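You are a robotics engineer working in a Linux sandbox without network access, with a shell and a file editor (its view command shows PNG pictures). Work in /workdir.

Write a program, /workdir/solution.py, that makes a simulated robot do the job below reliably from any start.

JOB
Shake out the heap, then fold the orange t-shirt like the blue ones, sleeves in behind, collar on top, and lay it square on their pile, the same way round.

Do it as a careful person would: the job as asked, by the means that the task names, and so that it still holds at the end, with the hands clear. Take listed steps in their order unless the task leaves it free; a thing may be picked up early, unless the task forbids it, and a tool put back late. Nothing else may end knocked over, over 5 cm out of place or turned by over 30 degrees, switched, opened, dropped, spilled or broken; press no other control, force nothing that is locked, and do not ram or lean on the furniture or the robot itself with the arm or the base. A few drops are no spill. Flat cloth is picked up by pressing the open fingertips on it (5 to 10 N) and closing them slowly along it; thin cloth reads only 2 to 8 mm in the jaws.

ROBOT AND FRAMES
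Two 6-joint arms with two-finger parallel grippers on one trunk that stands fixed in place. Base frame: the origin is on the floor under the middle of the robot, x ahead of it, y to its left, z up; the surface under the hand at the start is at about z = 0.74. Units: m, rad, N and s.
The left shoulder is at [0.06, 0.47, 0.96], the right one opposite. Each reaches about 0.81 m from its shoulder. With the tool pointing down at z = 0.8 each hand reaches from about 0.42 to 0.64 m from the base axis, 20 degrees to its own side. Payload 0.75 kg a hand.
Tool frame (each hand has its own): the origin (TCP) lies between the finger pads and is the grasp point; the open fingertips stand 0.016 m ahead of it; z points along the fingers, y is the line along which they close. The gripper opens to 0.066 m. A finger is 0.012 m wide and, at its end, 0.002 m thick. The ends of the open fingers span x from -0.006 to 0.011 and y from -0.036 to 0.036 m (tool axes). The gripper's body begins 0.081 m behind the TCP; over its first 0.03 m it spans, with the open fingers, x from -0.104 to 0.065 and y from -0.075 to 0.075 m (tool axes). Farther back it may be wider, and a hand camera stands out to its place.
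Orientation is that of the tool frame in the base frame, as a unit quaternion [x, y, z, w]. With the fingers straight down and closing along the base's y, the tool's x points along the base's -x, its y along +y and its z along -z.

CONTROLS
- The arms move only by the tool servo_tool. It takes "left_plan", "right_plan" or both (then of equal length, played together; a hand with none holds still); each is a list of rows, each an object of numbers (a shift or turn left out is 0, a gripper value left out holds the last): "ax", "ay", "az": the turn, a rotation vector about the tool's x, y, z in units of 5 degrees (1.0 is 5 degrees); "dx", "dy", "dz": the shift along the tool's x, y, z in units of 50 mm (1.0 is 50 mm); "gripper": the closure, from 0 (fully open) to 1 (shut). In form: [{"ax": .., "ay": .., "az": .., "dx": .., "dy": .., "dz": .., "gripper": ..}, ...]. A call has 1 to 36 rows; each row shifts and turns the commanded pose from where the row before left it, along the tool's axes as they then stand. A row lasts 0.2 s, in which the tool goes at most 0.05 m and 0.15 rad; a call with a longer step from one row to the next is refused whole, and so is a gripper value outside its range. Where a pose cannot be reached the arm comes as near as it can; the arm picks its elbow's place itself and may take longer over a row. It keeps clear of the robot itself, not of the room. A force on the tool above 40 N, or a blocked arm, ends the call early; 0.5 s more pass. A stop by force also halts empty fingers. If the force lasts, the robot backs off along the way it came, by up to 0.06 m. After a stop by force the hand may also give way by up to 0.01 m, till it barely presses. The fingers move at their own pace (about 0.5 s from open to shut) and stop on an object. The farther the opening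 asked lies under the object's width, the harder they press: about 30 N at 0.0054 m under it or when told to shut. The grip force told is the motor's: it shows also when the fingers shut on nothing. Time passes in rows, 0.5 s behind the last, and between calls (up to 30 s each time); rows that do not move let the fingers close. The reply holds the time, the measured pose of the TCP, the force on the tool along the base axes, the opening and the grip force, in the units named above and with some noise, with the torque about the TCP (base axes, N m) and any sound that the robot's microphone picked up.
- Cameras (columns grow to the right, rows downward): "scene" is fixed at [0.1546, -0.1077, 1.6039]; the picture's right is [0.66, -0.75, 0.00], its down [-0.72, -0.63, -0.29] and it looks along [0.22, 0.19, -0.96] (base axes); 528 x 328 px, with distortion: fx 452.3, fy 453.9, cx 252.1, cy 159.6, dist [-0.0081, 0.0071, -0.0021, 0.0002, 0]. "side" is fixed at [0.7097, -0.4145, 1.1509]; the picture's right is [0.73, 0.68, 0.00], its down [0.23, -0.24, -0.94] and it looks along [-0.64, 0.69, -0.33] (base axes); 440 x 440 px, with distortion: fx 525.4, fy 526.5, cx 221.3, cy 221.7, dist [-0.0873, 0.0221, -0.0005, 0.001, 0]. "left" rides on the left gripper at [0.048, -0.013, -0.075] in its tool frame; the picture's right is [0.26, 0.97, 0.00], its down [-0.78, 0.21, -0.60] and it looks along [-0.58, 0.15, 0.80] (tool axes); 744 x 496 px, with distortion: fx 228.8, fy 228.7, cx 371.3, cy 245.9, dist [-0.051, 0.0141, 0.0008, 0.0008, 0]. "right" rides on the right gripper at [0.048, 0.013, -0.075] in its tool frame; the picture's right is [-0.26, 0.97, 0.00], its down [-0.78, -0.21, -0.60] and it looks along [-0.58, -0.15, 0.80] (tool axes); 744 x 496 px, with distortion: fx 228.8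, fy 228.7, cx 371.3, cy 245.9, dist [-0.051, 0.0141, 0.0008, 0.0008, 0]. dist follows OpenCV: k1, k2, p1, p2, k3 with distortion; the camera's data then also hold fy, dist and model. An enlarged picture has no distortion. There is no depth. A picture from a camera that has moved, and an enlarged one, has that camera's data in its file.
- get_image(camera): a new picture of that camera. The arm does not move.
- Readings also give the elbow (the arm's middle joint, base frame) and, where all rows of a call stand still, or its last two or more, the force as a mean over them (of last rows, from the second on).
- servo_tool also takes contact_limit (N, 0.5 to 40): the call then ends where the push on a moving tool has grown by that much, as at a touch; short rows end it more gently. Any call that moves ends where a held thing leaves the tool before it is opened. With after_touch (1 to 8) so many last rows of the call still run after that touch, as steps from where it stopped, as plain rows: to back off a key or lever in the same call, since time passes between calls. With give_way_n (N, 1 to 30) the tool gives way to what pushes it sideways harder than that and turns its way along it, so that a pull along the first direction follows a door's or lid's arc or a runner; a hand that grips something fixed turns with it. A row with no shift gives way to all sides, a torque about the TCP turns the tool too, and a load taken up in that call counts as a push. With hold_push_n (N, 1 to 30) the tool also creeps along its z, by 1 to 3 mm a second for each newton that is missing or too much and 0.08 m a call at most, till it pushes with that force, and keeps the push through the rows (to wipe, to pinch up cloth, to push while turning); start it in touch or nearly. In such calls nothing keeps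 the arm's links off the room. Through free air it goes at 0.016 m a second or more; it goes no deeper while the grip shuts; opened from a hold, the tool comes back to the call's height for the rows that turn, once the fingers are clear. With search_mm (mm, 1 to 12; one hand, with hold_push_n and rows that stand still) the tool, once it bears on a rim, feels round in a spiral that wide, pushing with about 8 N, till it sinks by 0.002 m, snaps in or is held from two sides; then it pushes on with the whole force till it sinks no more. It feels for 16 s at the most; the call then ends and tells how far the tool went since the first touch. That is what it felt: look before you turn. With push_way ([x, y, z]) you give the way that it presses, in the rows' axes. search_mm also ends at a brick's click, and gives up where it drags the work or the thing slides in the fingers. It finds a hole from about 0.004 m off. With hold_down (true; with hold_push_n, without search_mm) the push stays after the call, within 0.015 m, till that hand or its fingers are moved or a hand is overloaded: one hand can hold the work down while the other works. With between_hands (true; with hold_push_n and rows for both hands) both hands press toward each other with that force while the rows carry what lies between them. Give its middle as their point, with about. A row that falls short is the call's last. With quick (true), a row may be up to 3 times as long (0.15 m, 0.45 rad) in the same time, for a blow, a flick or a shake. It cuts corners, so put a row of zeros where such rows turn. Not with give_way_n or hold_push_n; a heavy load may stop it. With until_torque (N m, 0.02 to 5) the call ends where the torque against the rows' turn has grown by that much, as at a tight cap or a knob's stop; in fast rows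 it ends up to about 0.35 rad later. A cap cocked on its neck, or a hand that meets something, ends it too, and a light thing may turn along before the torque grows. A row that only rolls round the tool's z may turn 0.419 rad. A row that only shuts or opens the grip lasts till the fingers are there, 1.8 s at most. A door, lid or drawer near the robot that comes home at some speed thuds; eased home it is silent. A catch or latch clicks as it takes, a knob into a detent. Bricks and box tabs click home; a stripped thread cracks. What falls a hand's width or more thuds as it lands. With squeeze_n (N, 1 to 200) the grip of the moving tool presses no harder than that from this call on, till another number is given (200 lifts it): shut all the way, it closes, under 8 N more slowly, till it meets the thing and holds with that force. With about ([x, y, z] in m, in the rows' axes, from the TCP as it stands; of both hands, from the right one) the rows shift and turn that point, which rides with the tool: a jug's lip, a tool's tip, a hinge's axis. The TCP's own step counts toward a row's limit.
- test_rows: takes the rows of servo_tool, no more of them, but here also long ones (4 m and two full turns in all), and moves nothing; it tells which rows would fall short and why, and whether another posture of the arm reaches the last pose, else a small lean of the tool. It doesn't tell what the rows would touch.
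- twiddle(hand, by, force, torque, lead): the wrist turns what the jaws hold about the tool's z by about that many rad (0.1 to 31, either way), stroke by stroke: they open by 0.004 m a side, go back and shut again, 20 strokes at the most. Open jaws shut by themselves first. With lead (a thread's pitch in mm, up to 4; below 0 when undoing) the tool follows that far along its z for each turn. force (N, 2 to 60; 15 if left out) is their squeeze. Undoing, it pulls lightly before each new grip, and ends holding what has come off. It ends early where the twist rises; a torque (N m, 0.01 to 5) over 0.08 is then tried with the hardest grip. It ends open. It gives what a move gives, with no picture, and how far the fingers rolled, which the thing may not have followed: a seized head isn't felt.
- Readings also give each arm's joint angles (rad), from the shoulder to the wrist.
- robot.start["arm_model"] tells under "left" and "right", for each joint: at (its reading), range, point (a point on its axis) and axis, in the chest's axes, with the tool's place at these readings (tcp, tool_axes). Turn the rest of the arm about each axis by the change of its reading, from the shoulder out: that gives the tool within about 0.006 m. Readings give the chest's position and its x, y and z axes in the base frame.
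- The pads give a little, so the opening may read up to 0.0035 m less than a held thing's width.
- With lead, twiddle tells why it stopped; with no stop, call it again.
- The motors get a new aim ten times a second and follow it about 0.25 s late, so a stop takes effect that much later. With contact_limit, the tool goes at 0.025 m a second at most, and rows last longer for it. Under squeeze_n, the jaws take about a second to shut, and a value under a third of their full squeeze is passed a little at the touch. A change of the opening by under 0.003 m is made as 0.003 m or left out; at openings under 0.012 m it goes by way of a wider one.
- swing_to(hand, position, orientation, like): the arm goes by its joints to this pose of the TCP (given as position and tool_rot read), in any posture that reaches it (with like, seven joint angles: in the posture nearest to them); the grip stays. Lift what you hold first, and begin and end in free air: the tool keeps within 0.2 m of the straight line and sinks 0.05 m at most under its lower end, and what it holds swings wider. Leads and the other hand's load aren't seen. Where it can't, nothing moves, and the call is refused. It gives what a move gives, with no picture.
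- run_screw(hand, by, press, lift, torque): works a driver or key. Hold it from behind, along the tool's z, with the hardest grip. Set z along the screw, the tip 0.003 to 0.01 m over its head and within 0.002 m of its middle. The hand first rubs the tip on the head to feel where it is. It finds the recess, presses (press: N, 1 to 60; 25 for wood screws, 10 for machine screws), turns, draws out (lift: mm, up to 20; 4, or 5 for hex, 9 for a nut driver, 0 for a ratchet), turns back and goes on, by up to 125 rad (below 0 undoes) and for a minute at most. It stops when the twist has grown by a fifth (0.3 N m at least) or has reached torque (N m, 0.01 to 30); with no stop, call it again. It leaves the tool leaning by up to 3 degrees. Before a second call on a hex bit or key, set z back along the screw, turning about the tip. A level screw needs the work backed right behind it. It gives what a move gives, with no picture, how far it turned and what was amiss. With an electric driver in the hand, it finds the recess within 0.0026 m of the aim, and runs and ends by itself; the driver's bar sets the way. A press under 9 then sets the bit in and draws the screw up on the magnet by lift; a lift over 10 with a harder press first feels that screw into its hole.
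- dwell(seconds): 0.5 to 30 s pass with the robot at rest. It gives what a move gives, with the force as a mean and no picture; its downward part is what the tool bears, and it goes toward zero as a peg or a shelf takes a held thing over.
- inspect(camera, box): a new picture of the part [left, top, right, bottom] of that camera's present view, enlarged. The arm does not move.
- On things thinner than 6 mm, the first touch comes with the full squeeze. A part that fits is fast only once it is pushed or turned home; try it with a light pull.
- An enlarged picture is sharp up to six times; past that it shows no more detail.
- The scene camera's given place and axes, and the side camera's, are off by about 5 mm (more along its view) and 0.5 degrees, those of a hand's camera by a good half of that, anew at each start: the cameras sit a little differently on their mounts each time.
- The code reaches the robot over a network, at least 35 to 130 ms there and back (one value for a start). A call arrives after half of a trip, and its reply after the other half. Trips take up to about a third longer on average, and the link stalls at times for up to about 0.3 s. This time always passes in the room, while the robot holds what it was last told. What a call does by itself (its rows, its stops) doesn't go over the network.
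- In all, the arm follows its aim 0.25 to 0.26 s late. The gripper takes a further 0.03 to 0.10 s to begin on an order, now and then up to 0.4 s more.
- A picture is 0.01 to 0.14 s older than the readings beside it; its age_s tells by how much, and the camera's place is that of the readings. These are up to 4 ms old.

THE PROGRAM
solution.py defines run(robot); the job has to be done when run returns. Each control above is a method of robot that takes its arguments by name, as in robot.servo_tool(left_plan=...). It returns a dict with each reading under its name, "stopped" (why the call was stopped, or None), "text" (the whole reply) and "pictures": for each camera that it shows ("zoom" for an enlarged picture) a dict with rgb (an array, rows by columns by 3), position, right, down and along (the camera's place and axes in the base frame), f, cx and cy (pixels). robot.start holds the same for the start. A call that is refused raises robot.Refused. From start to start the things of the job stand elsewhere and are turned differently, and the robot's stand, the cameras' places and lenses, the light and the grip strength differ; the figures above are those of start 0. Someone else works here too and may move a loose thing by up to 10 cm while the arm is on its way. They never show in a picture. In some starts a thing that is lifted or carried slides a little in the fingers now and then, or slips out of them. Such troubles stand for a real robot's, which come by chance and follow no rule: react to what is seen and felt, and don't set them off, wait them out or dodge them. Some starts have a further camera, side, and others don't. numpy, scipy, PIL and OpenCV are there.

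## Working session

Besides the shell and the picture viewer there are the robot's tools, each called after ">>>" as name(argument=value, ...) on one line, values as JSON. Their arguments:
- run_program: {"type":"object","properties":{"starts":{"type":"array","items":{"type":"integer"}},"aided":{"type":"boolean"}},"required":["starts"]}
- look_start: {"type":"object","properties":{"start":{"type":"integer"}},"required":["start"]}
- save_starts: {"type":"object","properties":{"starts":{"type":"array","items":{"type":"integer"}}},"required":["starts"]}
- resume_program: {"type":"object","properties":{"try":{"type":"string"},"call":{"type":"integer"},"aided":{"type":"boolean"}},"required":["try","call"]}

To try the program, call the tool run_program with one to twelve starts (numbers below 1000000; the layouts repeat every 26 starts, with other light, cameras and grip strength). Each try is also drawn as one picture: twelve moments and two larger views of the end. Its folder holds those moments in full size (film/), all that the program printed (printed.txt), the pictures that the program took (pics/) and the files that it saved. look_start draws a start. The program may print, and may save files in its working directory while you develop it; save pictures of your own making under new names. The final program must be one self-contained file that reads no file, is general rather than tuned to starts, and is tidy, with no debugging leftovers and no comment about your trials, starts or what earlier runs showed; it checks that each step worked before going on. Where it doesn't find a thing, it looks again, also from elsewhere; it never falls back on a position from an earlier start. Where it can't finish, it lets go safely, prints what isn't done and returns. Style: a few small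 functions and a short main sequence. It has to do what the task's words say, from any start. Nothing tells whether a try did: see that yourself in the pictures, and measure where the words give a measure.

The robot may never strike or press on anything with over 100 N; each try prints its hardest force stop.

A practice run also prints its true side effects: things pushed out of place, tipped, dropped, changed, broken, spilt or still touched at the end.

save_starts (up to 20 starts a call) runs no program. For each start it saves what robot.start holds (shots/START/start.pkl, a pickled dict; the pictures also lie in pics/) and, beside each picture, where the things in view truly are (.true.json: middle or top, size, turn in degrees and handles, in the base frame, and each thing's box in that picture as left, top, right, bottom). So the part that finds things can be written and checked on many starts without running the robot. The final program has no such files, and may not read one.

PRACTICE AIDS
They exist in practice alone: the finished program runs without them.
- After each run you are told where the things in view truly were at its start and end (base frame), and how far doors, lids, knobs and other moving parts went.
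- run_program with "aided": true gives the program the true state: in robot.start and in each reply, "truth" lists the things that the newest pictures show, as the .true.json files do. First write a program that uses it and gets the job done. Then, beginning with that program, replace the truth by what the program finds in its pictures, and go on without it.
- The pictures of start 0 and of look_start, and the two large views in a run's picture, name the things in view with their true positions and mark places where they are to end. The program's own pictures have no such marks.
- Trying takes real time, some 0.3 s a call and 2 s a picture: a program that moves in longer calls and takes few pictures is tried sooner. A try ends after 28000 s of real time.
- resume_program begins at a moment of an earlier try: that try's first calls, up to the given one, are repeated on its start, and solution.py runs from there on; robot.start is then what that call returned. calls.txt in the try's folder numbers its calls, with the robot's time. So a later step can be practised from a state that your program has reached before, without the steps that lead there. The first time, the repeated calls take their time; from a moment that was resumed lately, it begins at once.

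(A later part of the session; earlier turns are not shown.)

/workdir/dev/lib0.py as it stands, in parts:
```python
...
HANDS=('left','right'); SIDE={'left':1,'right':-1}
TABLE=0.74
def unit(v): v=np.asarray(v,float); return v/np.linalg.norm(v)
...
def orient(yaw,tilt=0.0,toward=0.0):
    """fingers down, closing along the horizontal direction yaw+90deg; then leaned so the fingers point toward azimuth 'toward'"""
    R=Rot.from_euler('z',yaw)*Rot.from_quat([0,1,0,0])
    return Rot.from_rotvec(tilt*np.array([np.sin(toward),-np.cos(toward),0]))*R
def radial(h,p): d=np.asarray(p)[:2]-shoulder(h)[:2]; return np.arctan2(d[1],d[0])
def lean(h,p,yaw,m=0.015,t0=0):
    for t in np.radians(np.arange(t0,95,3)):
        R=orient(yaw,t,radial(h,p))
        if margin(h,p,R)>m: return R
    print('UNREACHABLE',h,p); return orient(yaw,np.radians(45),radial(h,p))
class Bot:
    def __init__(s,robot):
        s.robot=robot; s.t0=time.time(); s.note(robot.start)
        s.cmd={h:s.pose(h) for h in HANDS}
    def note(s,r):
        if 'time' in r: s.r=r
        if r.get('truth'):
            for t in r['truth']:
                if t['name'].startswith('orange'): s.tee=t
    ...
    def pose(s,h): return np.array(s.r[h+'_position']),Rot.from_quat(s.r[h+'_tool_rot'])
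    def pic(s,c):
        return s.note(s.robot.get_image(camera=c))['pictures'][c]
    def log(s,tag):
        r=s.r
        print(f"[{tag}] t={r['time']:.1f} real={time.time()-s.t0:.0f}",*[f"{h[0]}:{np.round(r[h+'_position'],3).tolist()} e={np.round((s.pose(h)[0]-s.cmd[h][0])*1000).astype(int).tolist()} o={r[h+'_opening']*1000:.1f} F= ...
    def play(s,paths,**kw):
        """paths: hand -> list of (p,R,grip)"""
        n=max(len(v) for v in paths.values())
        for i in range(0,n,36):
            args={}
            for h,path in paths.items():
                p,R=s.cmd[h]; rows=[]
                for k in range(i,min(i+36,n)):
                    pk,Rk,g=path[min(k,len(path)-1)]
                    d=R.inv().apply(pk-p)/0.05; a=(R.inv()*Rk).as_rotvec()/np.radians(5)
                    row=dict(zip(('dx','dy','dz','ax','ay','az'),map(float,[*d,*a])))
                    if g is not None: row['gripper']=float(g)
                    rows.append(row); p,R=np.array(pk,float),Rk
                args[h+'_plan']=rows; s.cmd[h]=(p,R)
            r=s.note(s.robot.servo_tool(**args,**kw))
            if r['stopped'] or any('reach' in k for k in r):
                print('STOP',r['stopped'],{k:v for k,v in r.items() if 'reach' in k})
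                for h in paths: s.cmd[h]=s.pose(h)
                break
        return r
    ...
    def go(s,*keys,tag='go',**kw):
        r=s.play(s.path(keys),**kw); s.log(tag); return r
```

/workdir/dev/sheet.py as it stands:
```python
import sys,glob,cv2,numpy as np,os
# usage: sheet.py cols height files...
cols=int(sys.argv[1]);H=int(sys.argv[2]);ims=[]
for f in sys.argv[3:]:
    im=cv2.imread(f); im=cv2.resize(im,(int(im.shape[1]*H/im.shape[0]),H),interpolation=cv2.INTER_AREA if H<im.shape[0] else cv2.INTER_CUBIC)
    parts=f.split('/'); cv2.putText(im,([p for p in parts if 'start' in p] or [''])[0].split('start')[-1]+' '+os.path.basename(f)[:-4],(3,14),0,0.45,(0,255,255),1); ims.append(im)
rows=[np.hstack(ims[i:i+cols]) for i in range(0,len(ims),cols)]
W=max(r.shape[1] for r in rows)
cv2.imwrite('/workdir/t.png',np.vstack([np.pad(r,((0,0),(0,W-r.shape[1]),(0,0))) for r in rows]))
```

View /workdir/t.png

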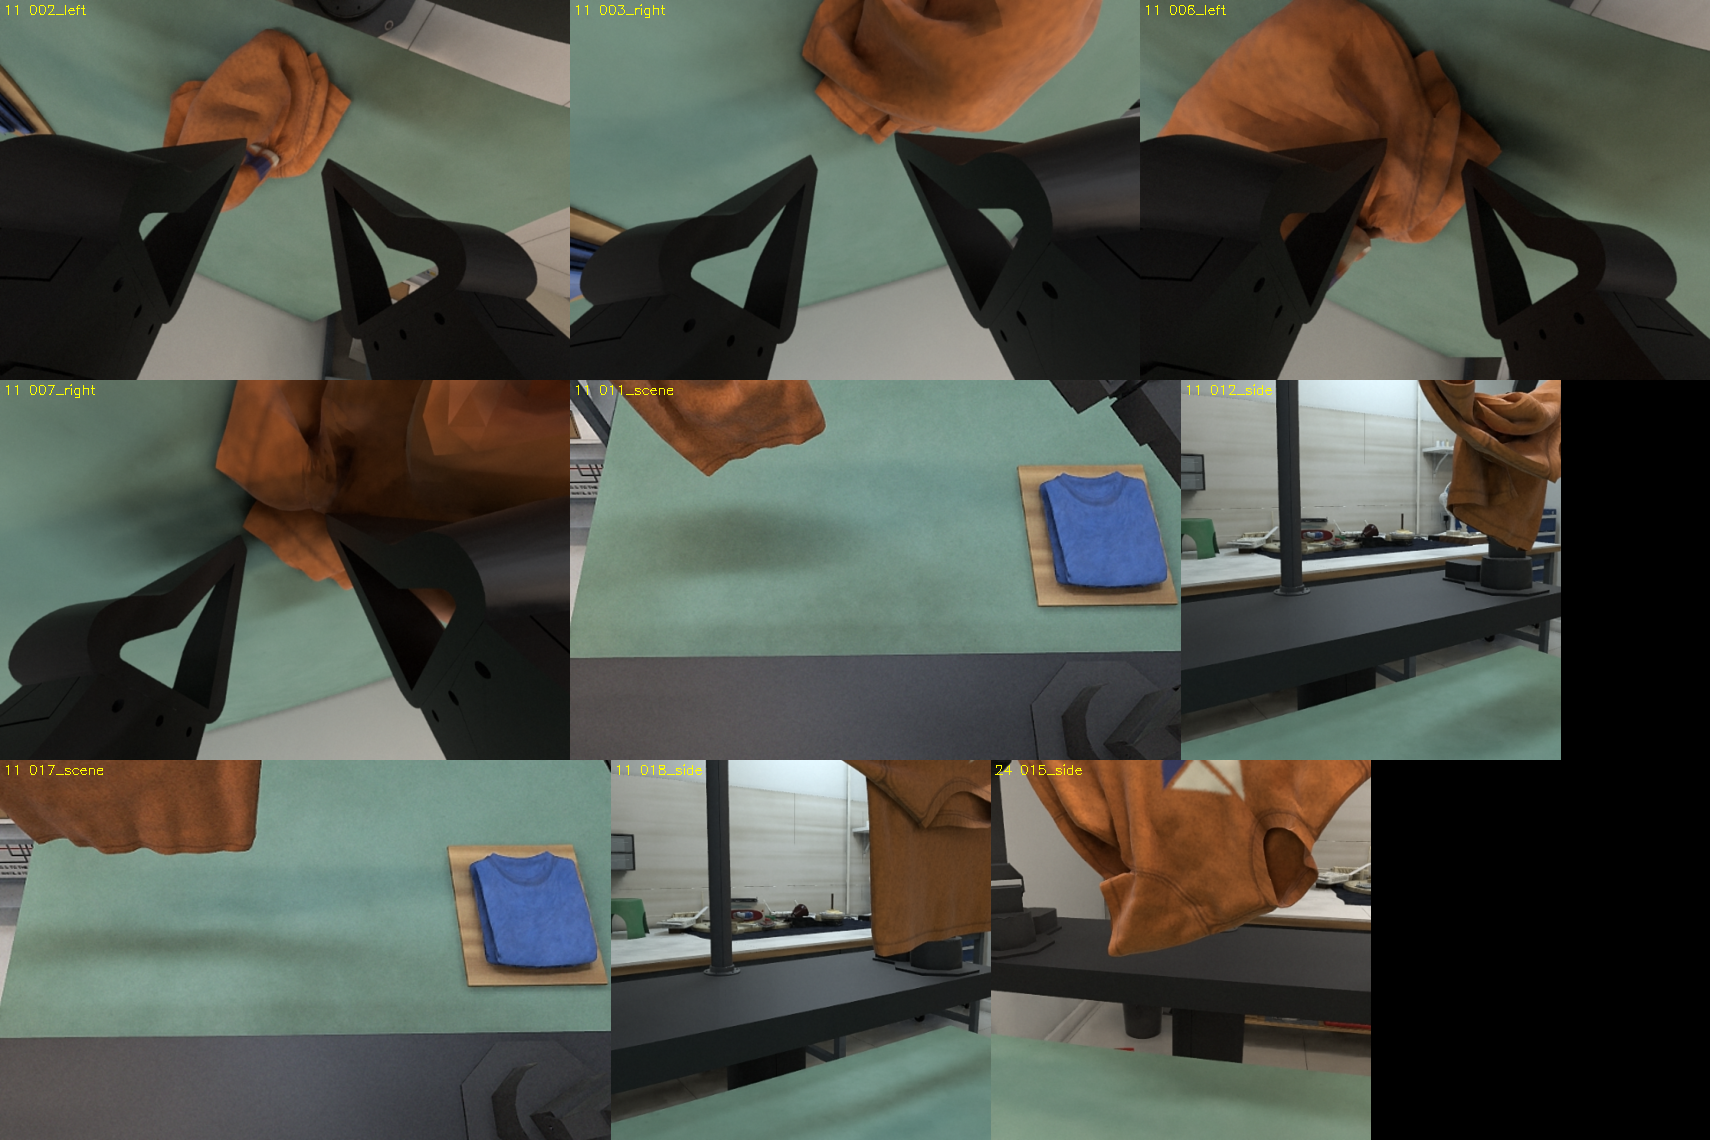

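```bash
cd /workdir; cat runs/007_start11/calls.txt | tr '\n' ';'; python3 - <<'EOF'
import re
s=open('dev/lib0.py').read()
s=s.replace("class Bot:","""LOG=open('log.txt','w')
def say(*a): print(*a,file=LOG,flush=True)
class Bot:""").replace("        print(f\"[{tag}]","        say(f\"[{tag}]").replace("print('STOP'","say('STOP'").replace("print('UNREACH","say('UNREACH")
open('dev/lib0.py','w').write(s)
EOF
cat > dev/e3.py <<'EOF'
OTHER={'left':'right','right':'left'}
def best_yaw(h,p,yaw):
    # closing line is the same for yaw+pi
    ref=radial(h,p)*0.5
    return (yaw-ref+np.pi/2)%np.pi-np.pi/2+ref
def pinch(b,h,xy,yaw,g=0.4):
    p=np.array([*xy[:2],TABLE+0.016]); yaw=best_yaw(h,p,yaw)
    R=lean(h,p+[0,0,0.06],yaw,t0=6)
    b.go({h:(p+[0,0,0.08],R,g)},{h:(p+[0,0,0.0],R,g),'step':0.03},tag='down')
    b.go({h:(p+[0,0,-0.002],R,0.55)},{h:(None,None,0.7)},{h:(p,None,0.85)},{h:(p+[0,0,0.002],None,1.0)},{h:(p+[0,0,0.004],None,1.0)},tag='shut')
def park(h): 
    p=np.array([0.33,0.40*SIDE[h],1.05]); return (p,orient(0),0.4)
def hang_and_trail(b,h,y0):
    s=SIDE[h]; top=np.array([0.40,y0,1.36]); R=lean(h,top,radial(h,top),t0=70)
    b.go({h:(b.cmd[h][0]+[0,0,0.1],None,None)},{h:(top,R,None)},tag='lift')
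    keys=[]
    for k in range(2): keys+=[{h:(top-[0,0,0.11],None,None),'step':0.14},{h:(None,None,None)},{h:(top,None,None),'step':0.14},{h:(None,None,None)}]
    b.go(*keys,tag='shake',quick=True)
    b.pic('scene'); say(b.tee)
    oc=np.array(b.tee['own_corners']); L=top[2]-oc[:,2].min()
    z0=TABLE+L+0.01; p1=np.array([0.40,y0,z0]); p2=np.array([0.40,y0+s*0.25,z0-0.19])
    b.go({h:(p1,None,None)},{h:(p2,lean(h,p2,radial(h,p2),t0=45),None),'step':0.035},tag='trail')
    b.pic('scene'); b.pic('side'); say(b.tee)
    oc=np.array(b.tee['own_corners']); k=np.argmax(np.linalg.norm(oc-p2,axis=1)); return oc[k],k
def run(robot):
    b=Bot(robot); tee=b.tee
    c=np.array(tee['centre']); oc=np.array(tee['own_corners'])
    b.go({'right':park('right')})
    pinch(b,'left',oc[3]+0.005*unit(c-oc[3]),0)
    tip,k=hang_and_trail(b,'left',0.03); say('tip',k,tip)
    pinch(b,'right',tip+[0,0.02,0],np.pi/2)
    b.go({'left':(None,None,0.3),'right':(b.cmd['right'][0]+[0,0,0.03],None,None),'n':3},tag='release')
    b.go({'left':park('left')})
    tip,k=hang_and_trail(b,'right',-0.03); say('tip',k,tip)
    pinch(b,'left',tip+[0,-0.02,0],np.pi/2)
    Q={h:np.array([0.50,0.21*SIDE[h],1.2]) for h in HANDS}
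    b.go({'left':(b.cmd['left'][0]+[0,0,0.1],None,None)},{h:(Q[h],lean(h,Q[h],radial(h,Q[h]),t0=55),None) for h in HANDS},tag='both')
    for w in np.arange(0.225,0.33,0.015):
        b.go({h:([0.5,w*SIDE[h],1.2],None,None) for h in HANDS},tag='spread')
        gap=b.pose('left')[0][1]-b.pose('right')[0][1]
        if 2*w-gap>0.018: break
    w=gap/2
    b.pic('side'); say(b.tee)
    keys=[]
    for x,z,t in((0.62,1.12,60),(0.55,1.0,45),(0.30,0.775,20)):
        keys.append({h:([x,w*SIDE[h],z],lean(h,[x,w*SIDE[h],z],radial(h,[x,w*SIDE[h]]),t0=t),None) for h in HANDS})
    b.go(*keys,tag='lay')
    b.go({**{h:(b.cmd[h][0]+[0,0,0.01],None,0.3) for h in HANDS},'n':3},{h:(b.cmd[h][0]+[0,0,0.1],None,0.3) for h in HANDS},{h:park(h) for h in HANDS},tag='away')
    b.pic('scene'); say(b.tee)
EOF
./mk dev/lib0.py dev/e3.py
```

```text
1 2.0 s servo_tool;2 2.1 s get_image;3 2.3 s get_image;4 2.4 s get_image;5 4.0 s servo_tool;6 4.2 s get_image;7 4.3 s get_image;8 10.2 s servo_tool;9 13.2 s servo_tool;10 13.3 s get_image;11 13.4 s get_image;12 14.5 s servo_tool;13 14.6 s get_image;14 14.7 s get_image;15 15.6 s servo_tool;16 15.7 s get_image;17 15.8 s get_image;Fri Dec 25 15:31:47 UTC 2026
```

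>>> run_program(starts=[11,4,24,0,14,19], aided=true)

```text
start 11: the program ran to its end; ended at 58 s after 30 calls; force stops 0; side effects: none; picture: runs/008_start11/film.png
truly, at the start (base frame, m): orange t-shirt middle [0.326, 0.001, 0.774], its own corners (two of the hem, then the upper outer ends) [[0.256, 0.001, 0.742], [0.313, 0.0, 0.741], [0.354, -0.092, 0.741], [0.265, 0.083, 0.745]], the middle of its top edge [0.418, -0.004, 0.742], 21% lying open; folded blue t-shirt middle [0.413, -0.558, 0.779], turned -89.0 degrees; folded blue t-shirt middle [0.423, -0.554, 0.758], turned -91.0 degrees; pile board middle [0.418, -0.553, 0.744], turned -90.0 degrees
truly, at the end (base frame, m): orange t-shirt middle [0.379, -0.031, 0.746], its own corners (two of the hem, then the upper outer ends) [[0.427, -0.045, 0.741], [0.279, -0.25, 0.742], [0.587, -0.133, 0.75], [0.253, 0.181, 0.749]], the middle of its top edge [0.499, 0.106, 0.746], 67% lying open; folded blue t-shirt middle [0.413, -0.558, 0.779], turned -89.0 degrees; folded blue t-shirt middle [0.423, -0.554, 0.758], turned -91.0 degrees; pile board middle [0.418, -0.553, 0.744], turned -90.0 degrees

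start 4: the program ran to its end; ended at 70 s after 34 calls; force stops 0; side effects: none; picture: runs/008_start4/film.png
truly, at the start (base frame, m): orange t-shirt middle [0.39, -0.004, 0.774], its own corners (two of the hem, then the upper outer ends) [[0.321, -0.012, 0.742], [0.377, -0.006, 0.741], [0.429, -0.094, 0.741], [0.321, 0.07, 0.745]], the middle of its top edge [0.482, 0.001, 0.742], 21% lying open; folded blue t-shirt middle [0.463, -0.46, 0.779], turned -88.0 degrees; folded blue t-shirt middle [0.473, -0.455, 0.758], turned -91.0 degrees; pile board middle [0.468, -0.455, 0.744], turned -90.0 degrees
truly, at the end (base frame, m): orange t-shirt middle [0.566, 0.315, 0.763], its own corners (two of the hem, then the upper outer ends) [[0.579, 0.284, 0.75], [0.495, 0.195, 0.747], [0.532, 0.363, 0.741], [0.405, 0.336, 0.748]], the middle of its top edge [0.633, 0.353, 0.793], 27% lying open; folded blue t-shirt middle [0.463, -0.46, 0.779], turned -88.0 degrees; folded blue t-shirt middle [0.473, -0.455, 0.758], turned -91.0 degrees; pile board middle [0.468, -0.455, 0.744], turned -90.0 degrees

start 24: the program ran to its end; ended at 54 s after 34 calls; force stops 0; side effects: none; picture: runs/008_start24/film.png
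truly, at the start (base frame, m): orange t-shirt middle [0.424, 0.057, 0.774], its own corners (two of the hem, then the upper outer ends) [[0.355, 0.051, 0.742], [0.411, 0.055, 0.741], [0.46, -0.034, 0.741], [0.358, 0.133, 0.745]], the middle of its top edge [0.516, 0.059, 0.742], 21% lying open
truly, at the end (base frame, m): orange t-shirt middle [0.463, 0.34, 0.771], its own corners (two of the hem, then the upper outer ends) [[0.482, 0.363, 0.741], [0.561, 0.353, 0.742], [0.592, 0.318, 0.745], [0.394, 0.378, 0.772]], the middle of its top edge [0.511, 0.292, 0.778], 19% lying open; folded blue t-shirt middle [0.513, -0.508, 0.779], turned -89.0 degrees; folded blue t-shirt middle [0.523, -0.504, 0.758], turned -91.0 degrees; pile board middle [0.518, -0.503, 0.744], turned -90.0 degrees

start 0: the program ran to its end; ended at 57 s after 30 calls; force stops 0; side effects: none; picture: runs/008_start0/film.png
truly, at the start (base frame, m): orange t-shirt middle [0.346, -0.042, 0.774], its own corners (two of the hem, then the upper outer ends) [[0.277, -0.037, 0.742], [0.333, -0.042, 0.741], [0.367, -0.138, 0.741], [0.293, 0.044, 0.745]], the middle of its top edge [0.437, -0.055, 0.742], 21% lying open
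truly, at the end (base frame, m): orange t-shirt middle [0.382, 0.037, 0.746], its own corners (two of the hem, then the upper outer ends) [[0.427, -0.012, 0.742], [0.27, -0.206, 0.742], [0.577, -0.097, 0.746], [0.291, 0.272, 0.748]], the middle of its top edge [0.506, 0.153, 0.742], 68% lying open; folded blue t-shirt middle [0.413, -0.508, 0.779], turned -89.0 degrees; folded blue t-shirt middle [0.423, -0.504, 0.758], turned -91.0 degrees; pile board middle [0.418, -0.503, 0.744], turned -90.0 degrees

start 14: the program ran to its end; ended at 66 s after 34 calls; force stops 0; side effects: none; picture: runs/008_start14/film.png
truly, at the start (base frame, m): orange t-shirt middle [0.398, 0.003, 0.774], its own corners (two of the hem, then the upper outer ends) [[0.328, -0.001, 0.742], [0.384, 0.001, 0.741], [0.43, -0.09, 0.741], [0.334, 0.082, 0.745]], the middle of its top edge [0.49, 0.001, 0.742], 21% lying open; folded blue t-shirt middle [0.463, -0.458, 0.779], turned -89.0 degrees
truly, at the end (base frame, m): orange t-shirt middle [0.523, 0.321, 0.758], its own corners (two of the hem, then the upper outer ends) [[0.526, 0.311, 0.742], [0.672, 0.236, 0.742], [0.696, 0.304, 0.741], [0.417, 0.334, 0.752]], the middle of its top edge [0.505, 0.368, 0.745], 30% lying open; folded blue t-shirt middle [0.463, -0.458, 0.779], turned -89.0 degrees; folded blue t-shirt middle [0.473, -0.454, 0.758], turned -91.0 degrees; pile board middle [0.468, -0.453, 0.744], turned -90.0 degrees

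start 19: the program ran to its end; ended at 61 s after 32 calls; force stops 0; side effects: none; picture: runs/008_start19/film.png
truly, at the start (base frame, m): orange t-shirt middle [0.381, -0.089, 0.774], its own corners (two of the hem, then the upper outer ends) [[0.313, -0.076, 0.742], [0.368, -0.087, 0.741], [0.39, -0.187, 0.741], [0.339, 0.003, 0.745]], the middle of its top edge [0.47, -0.113, 0.742], 21% lying open
truly, at the end (base frame, m): orange t-shirt middle [0.371, -0.061, 0.746], its own corners (two of the hem, then the upper outer ends) [[0.42, -0.086, 0.742], [0.295, -0.313, 0.749], [0.588, -0.143, 0.747], [0.236, 0.132, 0.713]], the middle of its top edge [0.467, 0.09, 0.742], 67% lying open; folded blue t-shirt middle [0.463, -0.508, 0.779], turned -89.0 degrees; folded blue t-shirt middle [0.473, -0.504, 0.758], turned -91.0 degrees; pile board middle [0.468, -0.503, 0.744], turned -90.0 degrees
```

```bash
cd /workdir; ls runs/008_start11; grep -v name runs/008_start11/log.txt | cut -c1-170; for s in 4 24 14; do echo == $s; grep -v name runs/008_start$s/log.txt | grep -E "STOP|UNRE|shut" | cut -c1-170; done;  python3 dev/sheet.py 3 328 $(for s in 11 0 19; do ls runs/008_start$s/pics/*scene.png | tail -4 | sed -n '1p;3p;4p'; done)
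```

```text
calls.txt
film
film.png
log.txt
pics
printed.txt
solution.py
[go] t=1.2 real=1 l:[0.349, 0.05, 0.976] e=[0, -1, 0] o=66.0 F=[2.9, -4.1, 0.7] r:[0.332, -0.399, 1.049] e=[3, 1, -1] o=40.0 F=[5.9, 2.6, 3.3]  
[down] t=3.2 real=5 l:[0.273, 0.077, 0.762] e=[5, -2, 6] o=40.0 F=[1.1, -0.8, 2.7] r:[0.332, -0.399, 1.049] e=[2, 1, -1] o=40.0 F=[5.2, 1.9, 1.9]  
[shut] t=5.1 real=17 l:[0.272, 0.079, 0.76] e=[4, 0, 0] o=3.9 F=[2.2, -4.5, -1.5] r:[0.332, -0.4, 1.049] e=[2, 1, -1] o=40.0 F=[5.4, 2.4, 1.4]  
[lift] t=8.8 real=42 l:[0.4, 0.032, 1.359] e=[0, 3, -1] o=3.9 F=[-6.7, 7.0, -9.0] r:[0.331, -0.4, 1.048] e=[1, 0, -2] o=40.0 F=[4.4, 2.2, 0.6]  
[shake] t=11.6 real=59 l:[0.399, 0.033, 1.359] e=[-1, 3, -1] o=3.9 F=[-6.7, 7.2, -11.0] r:[0.331, -0.4, 1.048] e=[1, 0, -2] o=40.0 F=[3.3, 1.6, 0.3]  
[trail] t=15.4 real=85 l:[0.398, 0.273, 0.934] e=[-2, -7, 5] o=3.9 F=[0.9, 0.2, 2.7] r:[0.331, -0.4, 1.048] e=[1, 0, -2] o=40.0 F=[2.5, 2.2, 0.2]  
tip 1 [ 0.369 -0.006  0.742]
[down] t=19.3 real=108 l:[0.398, 0.274, 0.932] e=[-2, -6, 3] o=3.9 F=[0.3, 0.8, 1.9] r:[0.374, 0.014, 0.762] e=[5, 0, 6] o=40.0 F=[-1.7, -2.0, 8.0]  
[shut] t=21.3 real=122 l:[0.398, 0.274, 0.932] e=[-3, -6, 3] o=3.9 F=[-0.3, 0.1, 1.7] r:[0.374, 0.015, 0.762] e=[5, 1, 2] o=3.9 F=[-2.3, -3.4, 4.7]  
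[release] t=22.6 real=131 l:[0.397, 0.274, 0.932] e=[-3, -6, 3] o=46.0 F=[-0.1, -0.7, 2.9] r:[0.37, 0.009, 0.774] e=[1, -5, -16] o=3.9 F=[3.9, 5.4, -4.4]  
[go] t=24.6 real=142 l:[0.327, 0.398, 1.049] e=[-3, -2, -1] o=40.0 F=[-5.0, 0.9, -3.6] r:[0.37, 0.009, 0.775] e=[1, -5, -15] o=3.9 F=[3.6, 5.1, -5.4]  
[lift] t=28.0 real=161 l:[0.326, 0.399, 1.05] e=[-4, -1, 0] o=40.0 F=[-4.0, 0.1, -3.0] r:[0.398, -0.03, 1.353] e=[-2, 1, -7] o=3.0 F=[-5.2, -8.8, -8.9]  
[shake] t=30.9 real=173 l:[0.326, 0.399, 1.05] e=[-4, -1, 0] o=40.0 F=[-3.7, 1.4, -1.9] r:[0.401, -0.028, 1.357] e=[1, 2, -3] o=3.0 F=[-5.7, -9.7, -11.8]  
[trail] t=34.0 real=188 l:[0.326, 0.399, 1.05] e=[-4, -1, 0] o=40.0 F=[-3.5, 1.1, -1.1] r:[0.4, -0.278, 1.038] e=[0, 2, -2] o=3.0 F=[5.9, 4.7, 0.8]  
tip 3 [0.378 0.006 0.746]
[down] t=37.9 real=213 l:[0.379, -0.013, 0.76] e=[1, 1, 4] o=40.0 F=[-6.7, 11.5, 2.3] r:[0.399, -0.278, 1.038] e=[-1, 2, -2] o=3.0 F=[4.8, 4.9, -1.2]  
[shut] t=44.3 real=240 l:[0.38, -0.013, 0.759] e=[2, 1, -1] o=2.5 F=[-1.8, 3.9, 0.9] r:[0.399, -0.279, 1.038] e=[-1, 1, -2] o=3.0 F=[3.9, 3.5, -0.3]  
[both] t=47.6 real=256 l:[0.5, 0.21, 1.19] e=[0, 0, -10] o=2.5 F=[1.9, -0.9, -3.8] r:[0.498, -0.214, 1.197] e=[-2, -4, -3] o=3.0 F=[-6.9, -4.0, -5.8]  
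[spread] t=48.4 real=259 l:[0.501, 0.223, 1.196] e=[1, -2, -4] o=2.5 F=[6.6, -6.0, 4.5] r:[0.501, -0.219, 1.193] e=[1, 6, -7] o=3.0 F=[8.7, 6.4, 4.8]  
[spread] t=49.2 real=262 l:[0.5, 0.237, 1.197] e=[-1, -3, -3] o=2.5 F=[8.3, -7.1, 4.8] r:[0.5, -0.232, 1.195] e=[0, 8, -5] o=3.2 F=[7.8, 6.1, 4.4]  
[spread] t=50.1 real=266 l:[0.498, 0.249, 1.196] e=[-2, -6, -4] o=2.8 F=[7.3, -7.7, 3.8] r:[0.499, -0.244, 1.195] e=[-1, 11, -5] o=3.5 F=[7.5, 7.9, 2.8]  
[spread] t=50.9 real=271 l:[0.496, 0.259, 1.196] e=[-4, -11, -4] o=3.0 F=[7.5, -9.0, 3.6] r:[0.497, -0.254, 1.196] e=[-3, 16, -4] o=3.7 F=[6.9, 9.8, 3.9]  
[lay] t=54.9 real=292 l:[0.302, 0.25, 0.782] e=[2, -6, 7] o=2.5 F=[2.2, -2.4, 3.5] r:[0.306, -0.25, 0.782] e=[6, 7, 7] o=2.8 F=[2.2, 3.3, 3.6]  
[away] t=57.7 real=299 l:[0.325, 0.402, 1.048] e=[-5, 2, -2] o=39.6 F=[-5.6, 2.0, -1.7] r:[0.327, -0.399, 1.046] e=[-3, 1, -4] o=39.6 F=[-5.2, -0.5, -3.8]  
== 4
[shut] t=10.7 real=46 l:[0.329, 0.064, 0.76] e=[5, -2, 0] o=5.2 F=[4.0, -5.1, 0.8] r:[0.33, -0.4, 1.049] e=[0, 0, -1] o=40.0 F=[5.0, 1.8, 1.2]  
[shut] t=31.6 real=179 l:[0.399, 0.278, 0.935] e=[-1, -2, 2] o=4.9 F=[1.5, -2.9, -0.9] r:[0.372, 0.003, 0.76] e=[1, 0, 0] o=2.3 F=[-5.6, -8.0, 2.6]  
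[shut] t=50.5 real=276 l:[0.393, 0.055, 0.759] e=[2, -1, -1] o=2.0 F=[-0.4, 0.9, 1.0] r:[0.398, -0.278, 1.0] e=[-2, 3, -1] o=2.0 F=[5.3, 3.5, 0.5]  
STOP stopped in row 1 (right hand): the held thing left the tool; the commanded pose is now the measured one {}
UNREACHABLE left [0.3, np.float64(0.329), 0.775]
UNREACHABLE right [0.3, np.float64(-0.329), 0.775]
STOP None {'left hand out of reach, approached as far as the arm can': "row 12 (row 12: the arm can't take that pose from this posture; short by 0.036 m and 0.035 rad)", 
== 24
[shut] t=6.1 real=20 l:[0.362, 0.124, 0.762] e=[1, -5, 2] o=8.7 F=[0.0, -1.4, 2.4] r:[0.329, -0.4, 1.048] e=[-1, 1, -2] o=40.0 F=[5.1, 2.2, 1.4]  
STOP None {'left hand out of reach, approached as far as the arm can': "row 7 (row 7: the arm can't take that pose from this posture; short by 0.008 m and 0.017 rad)"}
[shut] t=19.9 real=118 l:[0.403, 0.054, 1.098] e=[3, 7, -10] o=5.2 F=[0.0, 0.6, -8.1] r:[0.405, -0.014, 0.772] e=[9, 7, 12] o=0.0 F=[2.5, 0.0, 6.9]  
[shut] t=38.5 real=165 l:[0.5, 0.134, 0.766] e=[3, -1, 6] o=6.7 F=[3.7, -2.4, 1.8] r:[0.398, -0.28, 1.176] e=[-2, 0, -3] o=0.0 F=[4.6, 3.2, 2.7]  
UNREACHABLE left [0.3, np.float64(0.33405), 0.775]
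UNREACHABLE right [0.3, np.float64(-0.33405), 0.775]
STOP None {'right hand out of reach, approached as far as the arm can': "row 12 (row 12: the arm can't take that pose from this posture; short by 0.038 m and 0.035 rad)"}
STOP None {'left hand out of reach, approached as far as the arm can': "row 4 (row 4: the arm can't take that pose from this posture; short by 0.031 m and 0.0 rad)"}
== 14
[shut] t=10.7 real=46 l:[0.34, 0.078, 0.758] e=[3, 0, -2] o=5.3 F=[5.0, -5.4, -1.1] r:[0.332, -0.4, 1.046] e=[2, 0, -4] o=40.0 F=[7.3, 2.7, 3.0]  
[shut] t=31.4 real=174 l:[0.4, 0.279, 0.922] e=[1, -1, 2] o=4.6 F=[0.1, 0.0, 0.7] r:[0.393, -0.002, 0.759] e=[1, 2, -1] o=0.1 F=[2.1, 4.3, -0.2]  
[shut] t=49.7 real=225 l:[0.41, 0.299, 0.76] e=[1, -3, 0] o=4.6 F=[4.3, -1.1, -1.4] r:[0.399, -0.277, 1.18] e=[-1, 3, 1] o=0.1 F=[5.3, 2.7, 2.8]  
UNREACHABLE left [0.3, np.float64(0.33075), 0.775]
UNREACHABLE right [0.3, np.float64(-0.33075), 0.775]
STOP None {'left hand out of reach, approached as far as the arm can': "row 12 (row 12: the arm can't take that pose from this posture; short by 0.028 m and 0.017 rad)", 
```

View /workdir/t.png

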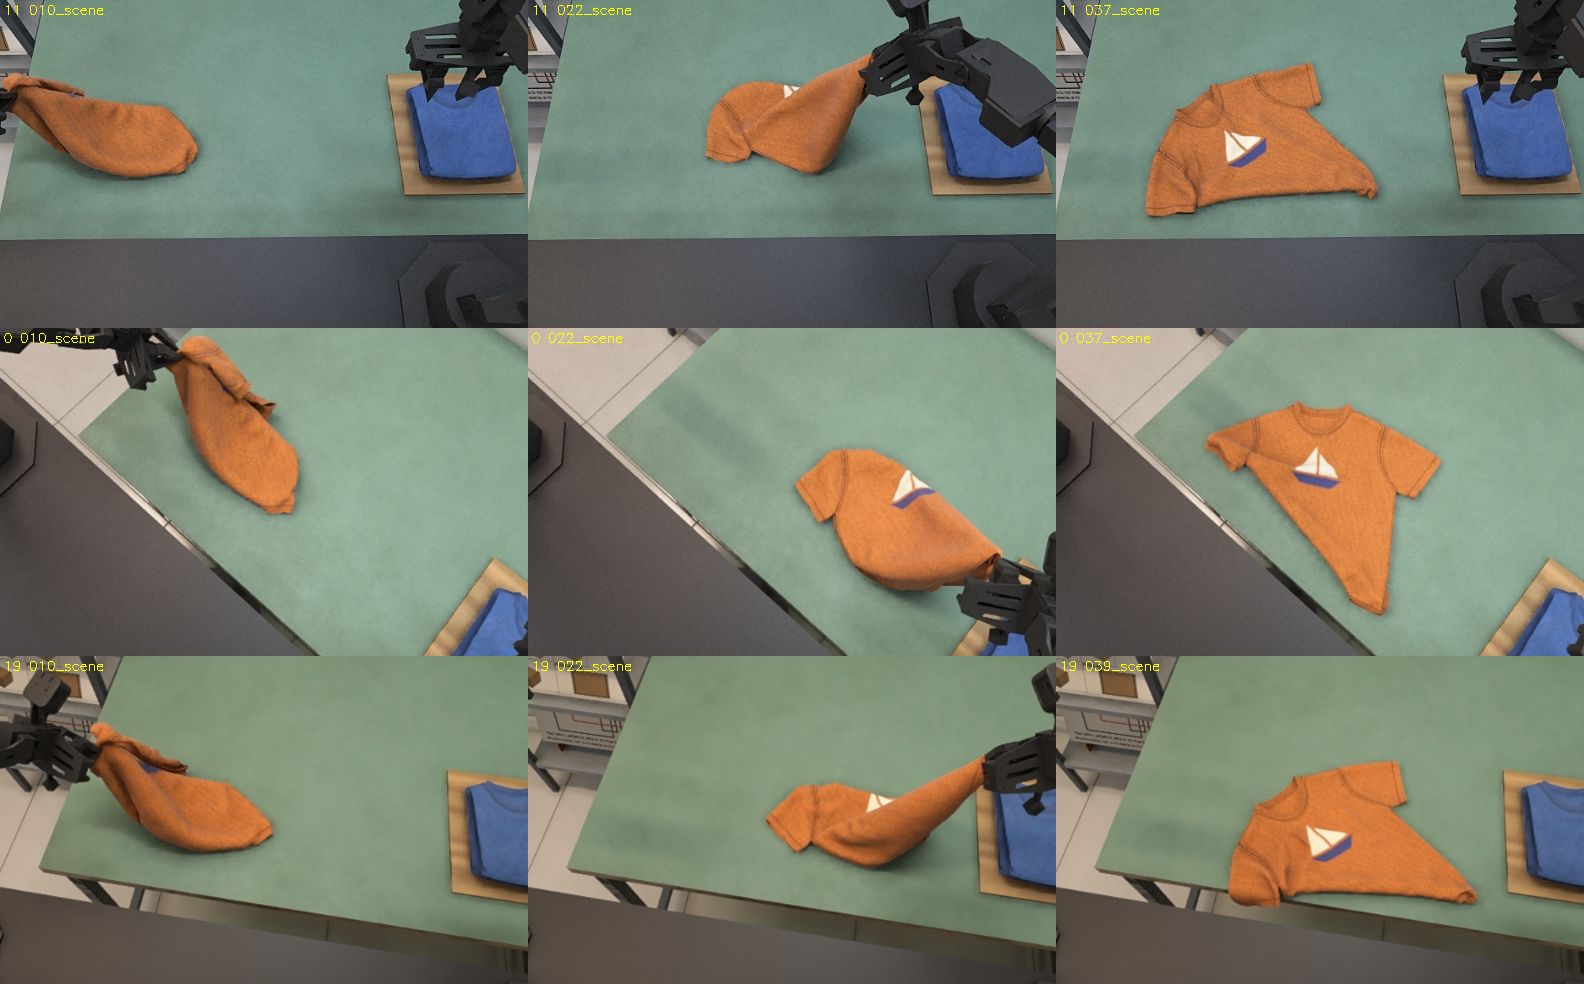

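```bash
cd /workdir; python3 - <<'EOF'
s=open('dev/e3.py').read()
open('dev/lib1.py','w').write(s[:s.index('def run(robot)')]+'''
def both_lay(b,far=False,yc=0.0,w0=0.2):
    Q={h:np.array([0.48,yc+w0*SIDE[h],1.22]) for h in HANDS}
    b.go({h:(b.cmd[h][0]+[0,0,0.08],None,None) for h in HANDS},{h:(Q[h],lean(h,Q[h],radial(h,Q[h])*0.5,t0=50),None) for h in HANDS},tag='both')
    for w in np.arange(w0+0.015,0.30,0.012):
        b.go({h:([0.48,yc+w*SIDE[h],1.22],None,None) for h in HANDS},tag='spread')
        gap=b.pose('left')[0][1]-b.pose('right')[0][1]
        if 2*w-gap>0.020: break
    w=gap/2
    b.pic('side'); say(b.tee)
    keys=[]
    for x,z,t in(((0.27,1.18,50),(0.32,1.08,40),(0.66,0.775,30)) if far else ((0.66,1.18,70),(0.62,1.08,55),(0.27,0.775,10))):
        keys.append({h:([x,yc+w*SIDE[h],z],lean(h,[x,yc+w*SIDE[h],z],radial(h,[x,yc+w*SIDE[h]])*0.5,t0=t),None) for h in HANDS})
    b.go(*keys,tag='lay')
    b.go({**{h:(b.cmd[h][0]+[0,0,0.01],None,0.3) for h in HANDS},'n':3},{h:(b.cmd[h][0]+[0,0,0.1],None,0.3) for h in HANDS},{h:park(h) for h in HANDS},tag='away')
    b.pic('scene'); say(b.tee)
''')
EOF
cat > dev/e4.py <<'EOF'
def run(robot):
    b=Bot0(robot); tee=b.tee
    c=np.array(tee['centre']); oc=np.array(tee['own_corners'])
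    for h,k in(('right',2),('left',3)):
        d=unit((c-oc[k])[:2]); pinch(b,h,oc[k][:2]+0.018*d,np.arctan2(d[1],d[0]))
    both_lay(b,far=True)
    robot.inspect(camera='scene',box=[100,0,500,250])
EOF
cat >> dev/lib1.py <<'EOF'
def Bot0(robot):
    if 'time' not in robot.start: robot.start.update(robot.servo_tool(left_plan=[{}]))
    return Bot(robot)
EOF
./mk dev/lib0.py dev/lib1.py dev/e4.py
```

```text
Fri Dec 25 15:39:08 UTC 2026
```

>>> resume_program(try="runs/008_start0", call=30, aided=true)

```text
start 0: the program ran to its end; ended at 81 s after 14 calls; force stops 0; side effects: none; picture: runs/009_start0/film.png
truly, at the start (base frame, m): orange t-shirt middle [0.346, -0.042, 0.774], its own corners (two of the hem, then the upper outer ends) [[0.277, -0.037, 0.742], [0.333, -0.042, 0.741], [0.367, -0.138, 0.741], [0.293, 0.044, 0.745]], the middle of its top edge [0.437, -0.055, 0.742], 21% lying open
truly, at the end (base frame, m): orange t-shirt middle [0.581, 0.045, 0.747], its own corners (two of the hem, then the upper outer ends) [[0.377, 0.18, 0.753], [0.376, -0.126, 0.744], [0.71, -0.173, 0.75], [0.641, 0.234, 0.751]], the middle of its top edge [0.641, 0.041, 0.742], 71% lying open; folded blue t-shirt middle [0.413, -0.508, 0.779], turned -89.0 degrees; folded blue t-shirt middle [0.423, -0.504, 0.758], turned -91.0 degrees; pile board middle [0.418, -0.503, 0.744], turned -90.0 degrees
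```

```bash
cd /workdir; D=$(ls -d runs/* | tail -1); echo $D; cut -c1-170 $D/log.txt;  python3 dev/sheet.py 3 440 $(ls $D/pics/*.png | tail -3)
```

```text
runs/009_start0
[down] t=60.1 real=3 l:[0.328, 0.4, 1.048] e=[0, 0, 0] o=39.8 F=[-5.5, 0.7, -3.5] r:[0.572, -0.092, 0.764] e=[10, -5, 8] o=39.8 F=[-1.3, -2.7, 5.4]  
[shut] t=62.0 real=12 l:[0.328, 0.4, 1.048] e=[1, 0, 1] o=39.8 F=[-3.4, 0.6, -2.6] r:[0.571, -0.093, 0.761] e=[8, -6, 1] o=2.0 F=[-6.9, -5.8, 3.2]  
[down] t=65.0 real=25 l:[0.309, 0.256, 0.763] e=[12, 1, 7] o=39.8 F=[1.6, -0.5, 2.5] r:[0.571, -0.093, 0.761] e=[8, -6, 1] o=2.0 F=[-5.8, -5.2, 2.7]  
[shut] t=66.7 real=35 l:[0.306, 0.259, 0.76] e=[8, 4, 0] o=3.5 F=[2.0, -0.3, -4.2] r:[0.571, -0.093, 0.761] e=[8, -6, 1] o=2.0 F=[-5.3, -4.4, 1.9]  
[both] t=69.8 real=50 l:[0.482, 0.201, 1.219] e=[2, 1, -1] o=3.5 F=[-8.8, 4.7, -7.5] r:[0.484, -0.197, 1.21] e=[5, 3, -10] o=2.0 F=[-2.0, 0.9, -6.4]  
[spread] t=70.5 real=54 l:[0.486, 0.211, 1.217] e=[6, -4, -3] o=3.5 F=[9.2, -6.7, 5.8] r:[0.486, -0.212, 1.217] e=[6, 4, -3] o=2.0 F=[8.6, 6.6, 7.3]  
[spread] t=71.3 real=57 l:[0.484, 0.221, 1.216] e=[4, -6, -4] o=3.9 F=[7.4, -7.5, 6.6] r:[0.484, -0.222, 1.218] e=[4, 5, -2] o=2.0 F=[8.6, 7.0, 7.2]  
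[spread] t=72.0 real=60 l:[0.482, 0.23, 1.216] e=[2, -9, -4] o=3.9 F=[8.3, -7.1, 5.6] r:[0.483, -0.23, 1.218] e=[3, 9, -2] o=2.0 F=[8.2, 8.5, 7.5]  
[spread] t=72.8 real=64 l:[0.48, 0.238, 1.216] e=[0, -13, -4] o=3.9 F=[8.3, -8.9, 6.5] r:[0.48, -0.238, 1.218] e=[0, 13, -2] o=2.0 F=[8.3, 9.6, 7.3]  
{'name': 'orange t-shirt', 'centre': [0.488, 0.027, 1.11], 'corners': [[0.46, 0.24, 1.193], [0.479, -0.238, 1.188], [0.501, -0.232, 1.202], [0.502, 0.23, 1.212]], 'top_z'
[lay] t=77.4 real=86 l:[0.659, 0.231, 0.777] e=[-1, -7, 2] o=3.9 F=[-11.9, 2.9, 2.9] r:[0.659, -0.23, 0.778] e=[-1, 8, 3] o=2.0 F=[-13.7, -2.7, 4.2]  
[away] t=80.9 real=97 l:[0.336, 0.4, 1.052] e=[6, 0, 2] o=39.4 F=[4.9, -2.1, 2.2] r:[0.337, -0.398, 1.053] e=[7, 2, 3] o=40.2 F=[6.6, 2.3, 2.1]  
{'name': 'orange t-shirt', 'centre': [0.581, 0.045, 0.747], 'corners': [[0.379, 0.184, 0.742], [0.376, -0.126, 0.744], [0.711, -0.178, 0.744], [0.659, 0.253, 0.749]], 'to
```

View /workdir/t.png

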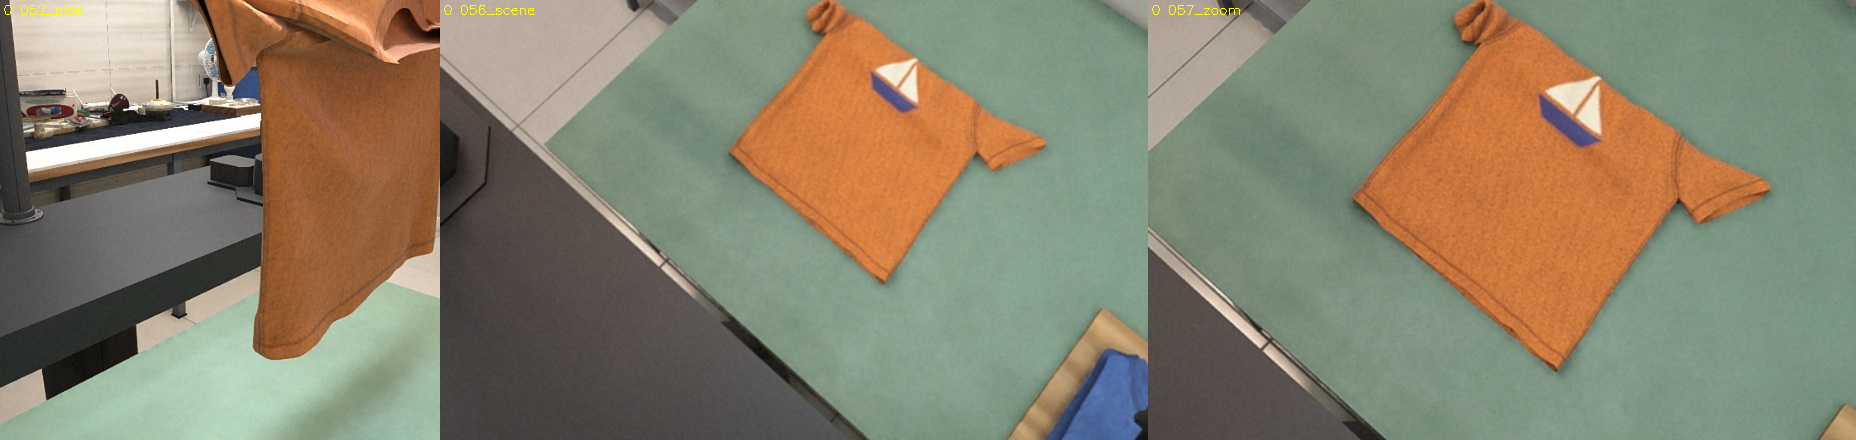

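```bash
cd /workdir; tail -2 runs/009_start0/calls.txt; cat > dev/e5.py <<'EOF'
def run(robot):
    b=Bot0(robot); tee=b.tee
    c=np.array(tee['centre']); oc=np.array(tee['own_corners'])
    for h,k in(('right',1),('left',0)):
        d=unit([1,-SIDE[h]]); pinch(b,h,oc[k][:2]+0.025*d,np.arctan2(d[1],d[0]))
    both_lay(b,far=False,w0=0.11)
    robot.inspect(camera='scene',box=[50,0,450,250])
EOF
./mk dev/lib0.py dev/lib1.py dev/e5.py
```

```text
43 81.0 s get_image
44 81.0 s inspect
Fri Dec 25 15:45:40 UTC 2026
```

>>> resume_program(try="runs/009_start0", call=44, aided=true)

```text
start 0: the program ran to its end; ended at 109 s after 15 calls; force stops 0; side effects: none; picture: runs/010_start0/film.png
truly, at the start (base frame, m): orange t-shirt middle [0.346, -0.042, 0.774], its own corners (two of the hem, then the upper outer ends) [[0.277, -0.037, 0.742], [0.333, -0.042, 0.741], [0.367, -0.138, 0.741], [0.293, 0.044, 0.745]], the middle of its top edge [0.437, -0.055, 0.742], 21% lying open
truly, at the end (base frame, m): orange t-shirt middle [0.464, -0.002, 0.745], its own corners (two of the hem, then the upper outer ends) [[0.234, 0.114, 0.75], [0.257, -0.182, 0.746], [0.553, -0.17, 0.741], [0.536, 0.144, 0.748]], the middle of its top edge [0.662, 0.021, 0.742], 90% lying open; folded blue t-shirt middle [0.413, -0.508, 0.779], turned -89.0 degrees; folded blue t-shirt middle [0.423, -0.504, 0.758], turned -91.0 degrees; pile board middle [0.418, -0.503, 0.744], turned -90.0 degrees
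```

```bash
cd /workdir; D=$(ls -d runs/* | tail -1); echo $D; cut -c1-170 $D/log.txt | grep -v name;  python3 dev/sheet.py 3 440 $(ls $D/pics/*.png | tail -3)
```

```text
runs/010_start0
[down] t=84.0 real=4 l:[0.334, 0.4, 1.052] e=[-1, 0, 0] o=39.4 F=[5.2, -2.6, 1.9] r:[0.395, -0.113, 0.762] e=[1, -4, 6] o=40.2 F=[0.0, 0.6, 2.9]  
[shut] t=90.3 real=37 l:[0.334, 0.401, 1.052] e=[-1, 1, -1] o=39.4 F=[4.9, -2.4, 1.1] r:[0.393, -0.113, 0.758] e=[-1, -5, -2] o=2.3 F=[2.2, 2.1, 1.3]  
[down] t=93.1 real=52 l:[0.394, 0.165, 0.76] e=[0, 3, 4] o=39.4 F=[-3.0, 2.2, 6.9] r:[0.393, -0.113, 0.758] e=[-1, -5, -2] o=2.3 F=[0.5, -0.4, 0.2]  
[shut] t=94.8 real=64 l:[0.394, 0.164, 0.76] e=[0, 2, 0] o=3.1 F=[0.3, -1.0, 2.7] r:[0.393, -0.113, 0.758] e=[-1, -5, -2] o=2.3 F=[0.3, 0.3, 0.6]  
[both] t=97.7 real=82 l:[0.476, 0.111, 1.214] e=[-4, 1, -6] o=3.1 F=[-7.7, 5.4, -6.5] r:[0.474, -0.111, 1.214] e=[-7, -1, -6] o=2.3 F=[-8.0, -7.3, -8.9]  
[spread] t=98.4 real=86 l:[0.48, 0.12, 1.208] e=[-1, -5, -12] o=3.1 F=[9.8, -7.8, 7.4] r:[0.479, -0.123, 1.211] e=[-1, 2, -9] o=2.3 F=[9.9, 9.5, 8.2]  
[spread] t=99.2 real=90 l:[0.479, 0.133, 1.209] e=[-1, -4, -11] o=3.1 F=[8.3, -8.9, 5.7] r:[0.479, -0.135, 1.212] e=[-1, 2, -8] o=2.3 F=[9.5, 8.4, 7.9]  
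[spread] t=99.9 real=93 l:[0.479, 0.144, 1.209] e=[-1, -5, -11] o=3.1 F=[9.1, -7.3, 6.3] r:[0.479, -0.146, 1.212] e=[-1, 3, -8] o=2.3 F=[9.2, 8.8, 7.3]  
[spread] t=100.7 real=96 l:[0.477, 0.153, 1.21] e=[-3, -8, -10] o=3.1 F=[7.7, -8.4, 5.8] r:[0.477, -0.156, 1.213] e=[-3, 5, -7] o=2.3 F=[9.1, 8.5, 7.2]  
[spread] t=101.4 real=100 l:[0.474, 0.16, 1.21] e=[-6, -13, -10] o=3.1 F=[8.4, -10.5, 6.3] r:[0.474, -0.162, 1.213] e=[-6, 11, -7] o=2.3 F=[8.0, 11.1, 7.1]  
[lay] t=105.8 real=125 l:[0.273, 0.158, 0.781] e=[3, -3, 6] o=3.1 F=[1.4, -4.2, 3.1] r:[0.272, -0.158, 0.783] e=[2, 3, 8] o=2.3 F=[1.1, 4.9, 2.8]  
[away] t=108.9 real=134 l:[0.326, 0.401, 1.046] e=[-4, 1, -4] o=39.8 F=[-0.9, 0.0, -3.1] r:[0.323, -0.402, 1.045] e=[-7, -2, -5] o=39.4 F=[-0.5, 1.5, -4.2]  
```

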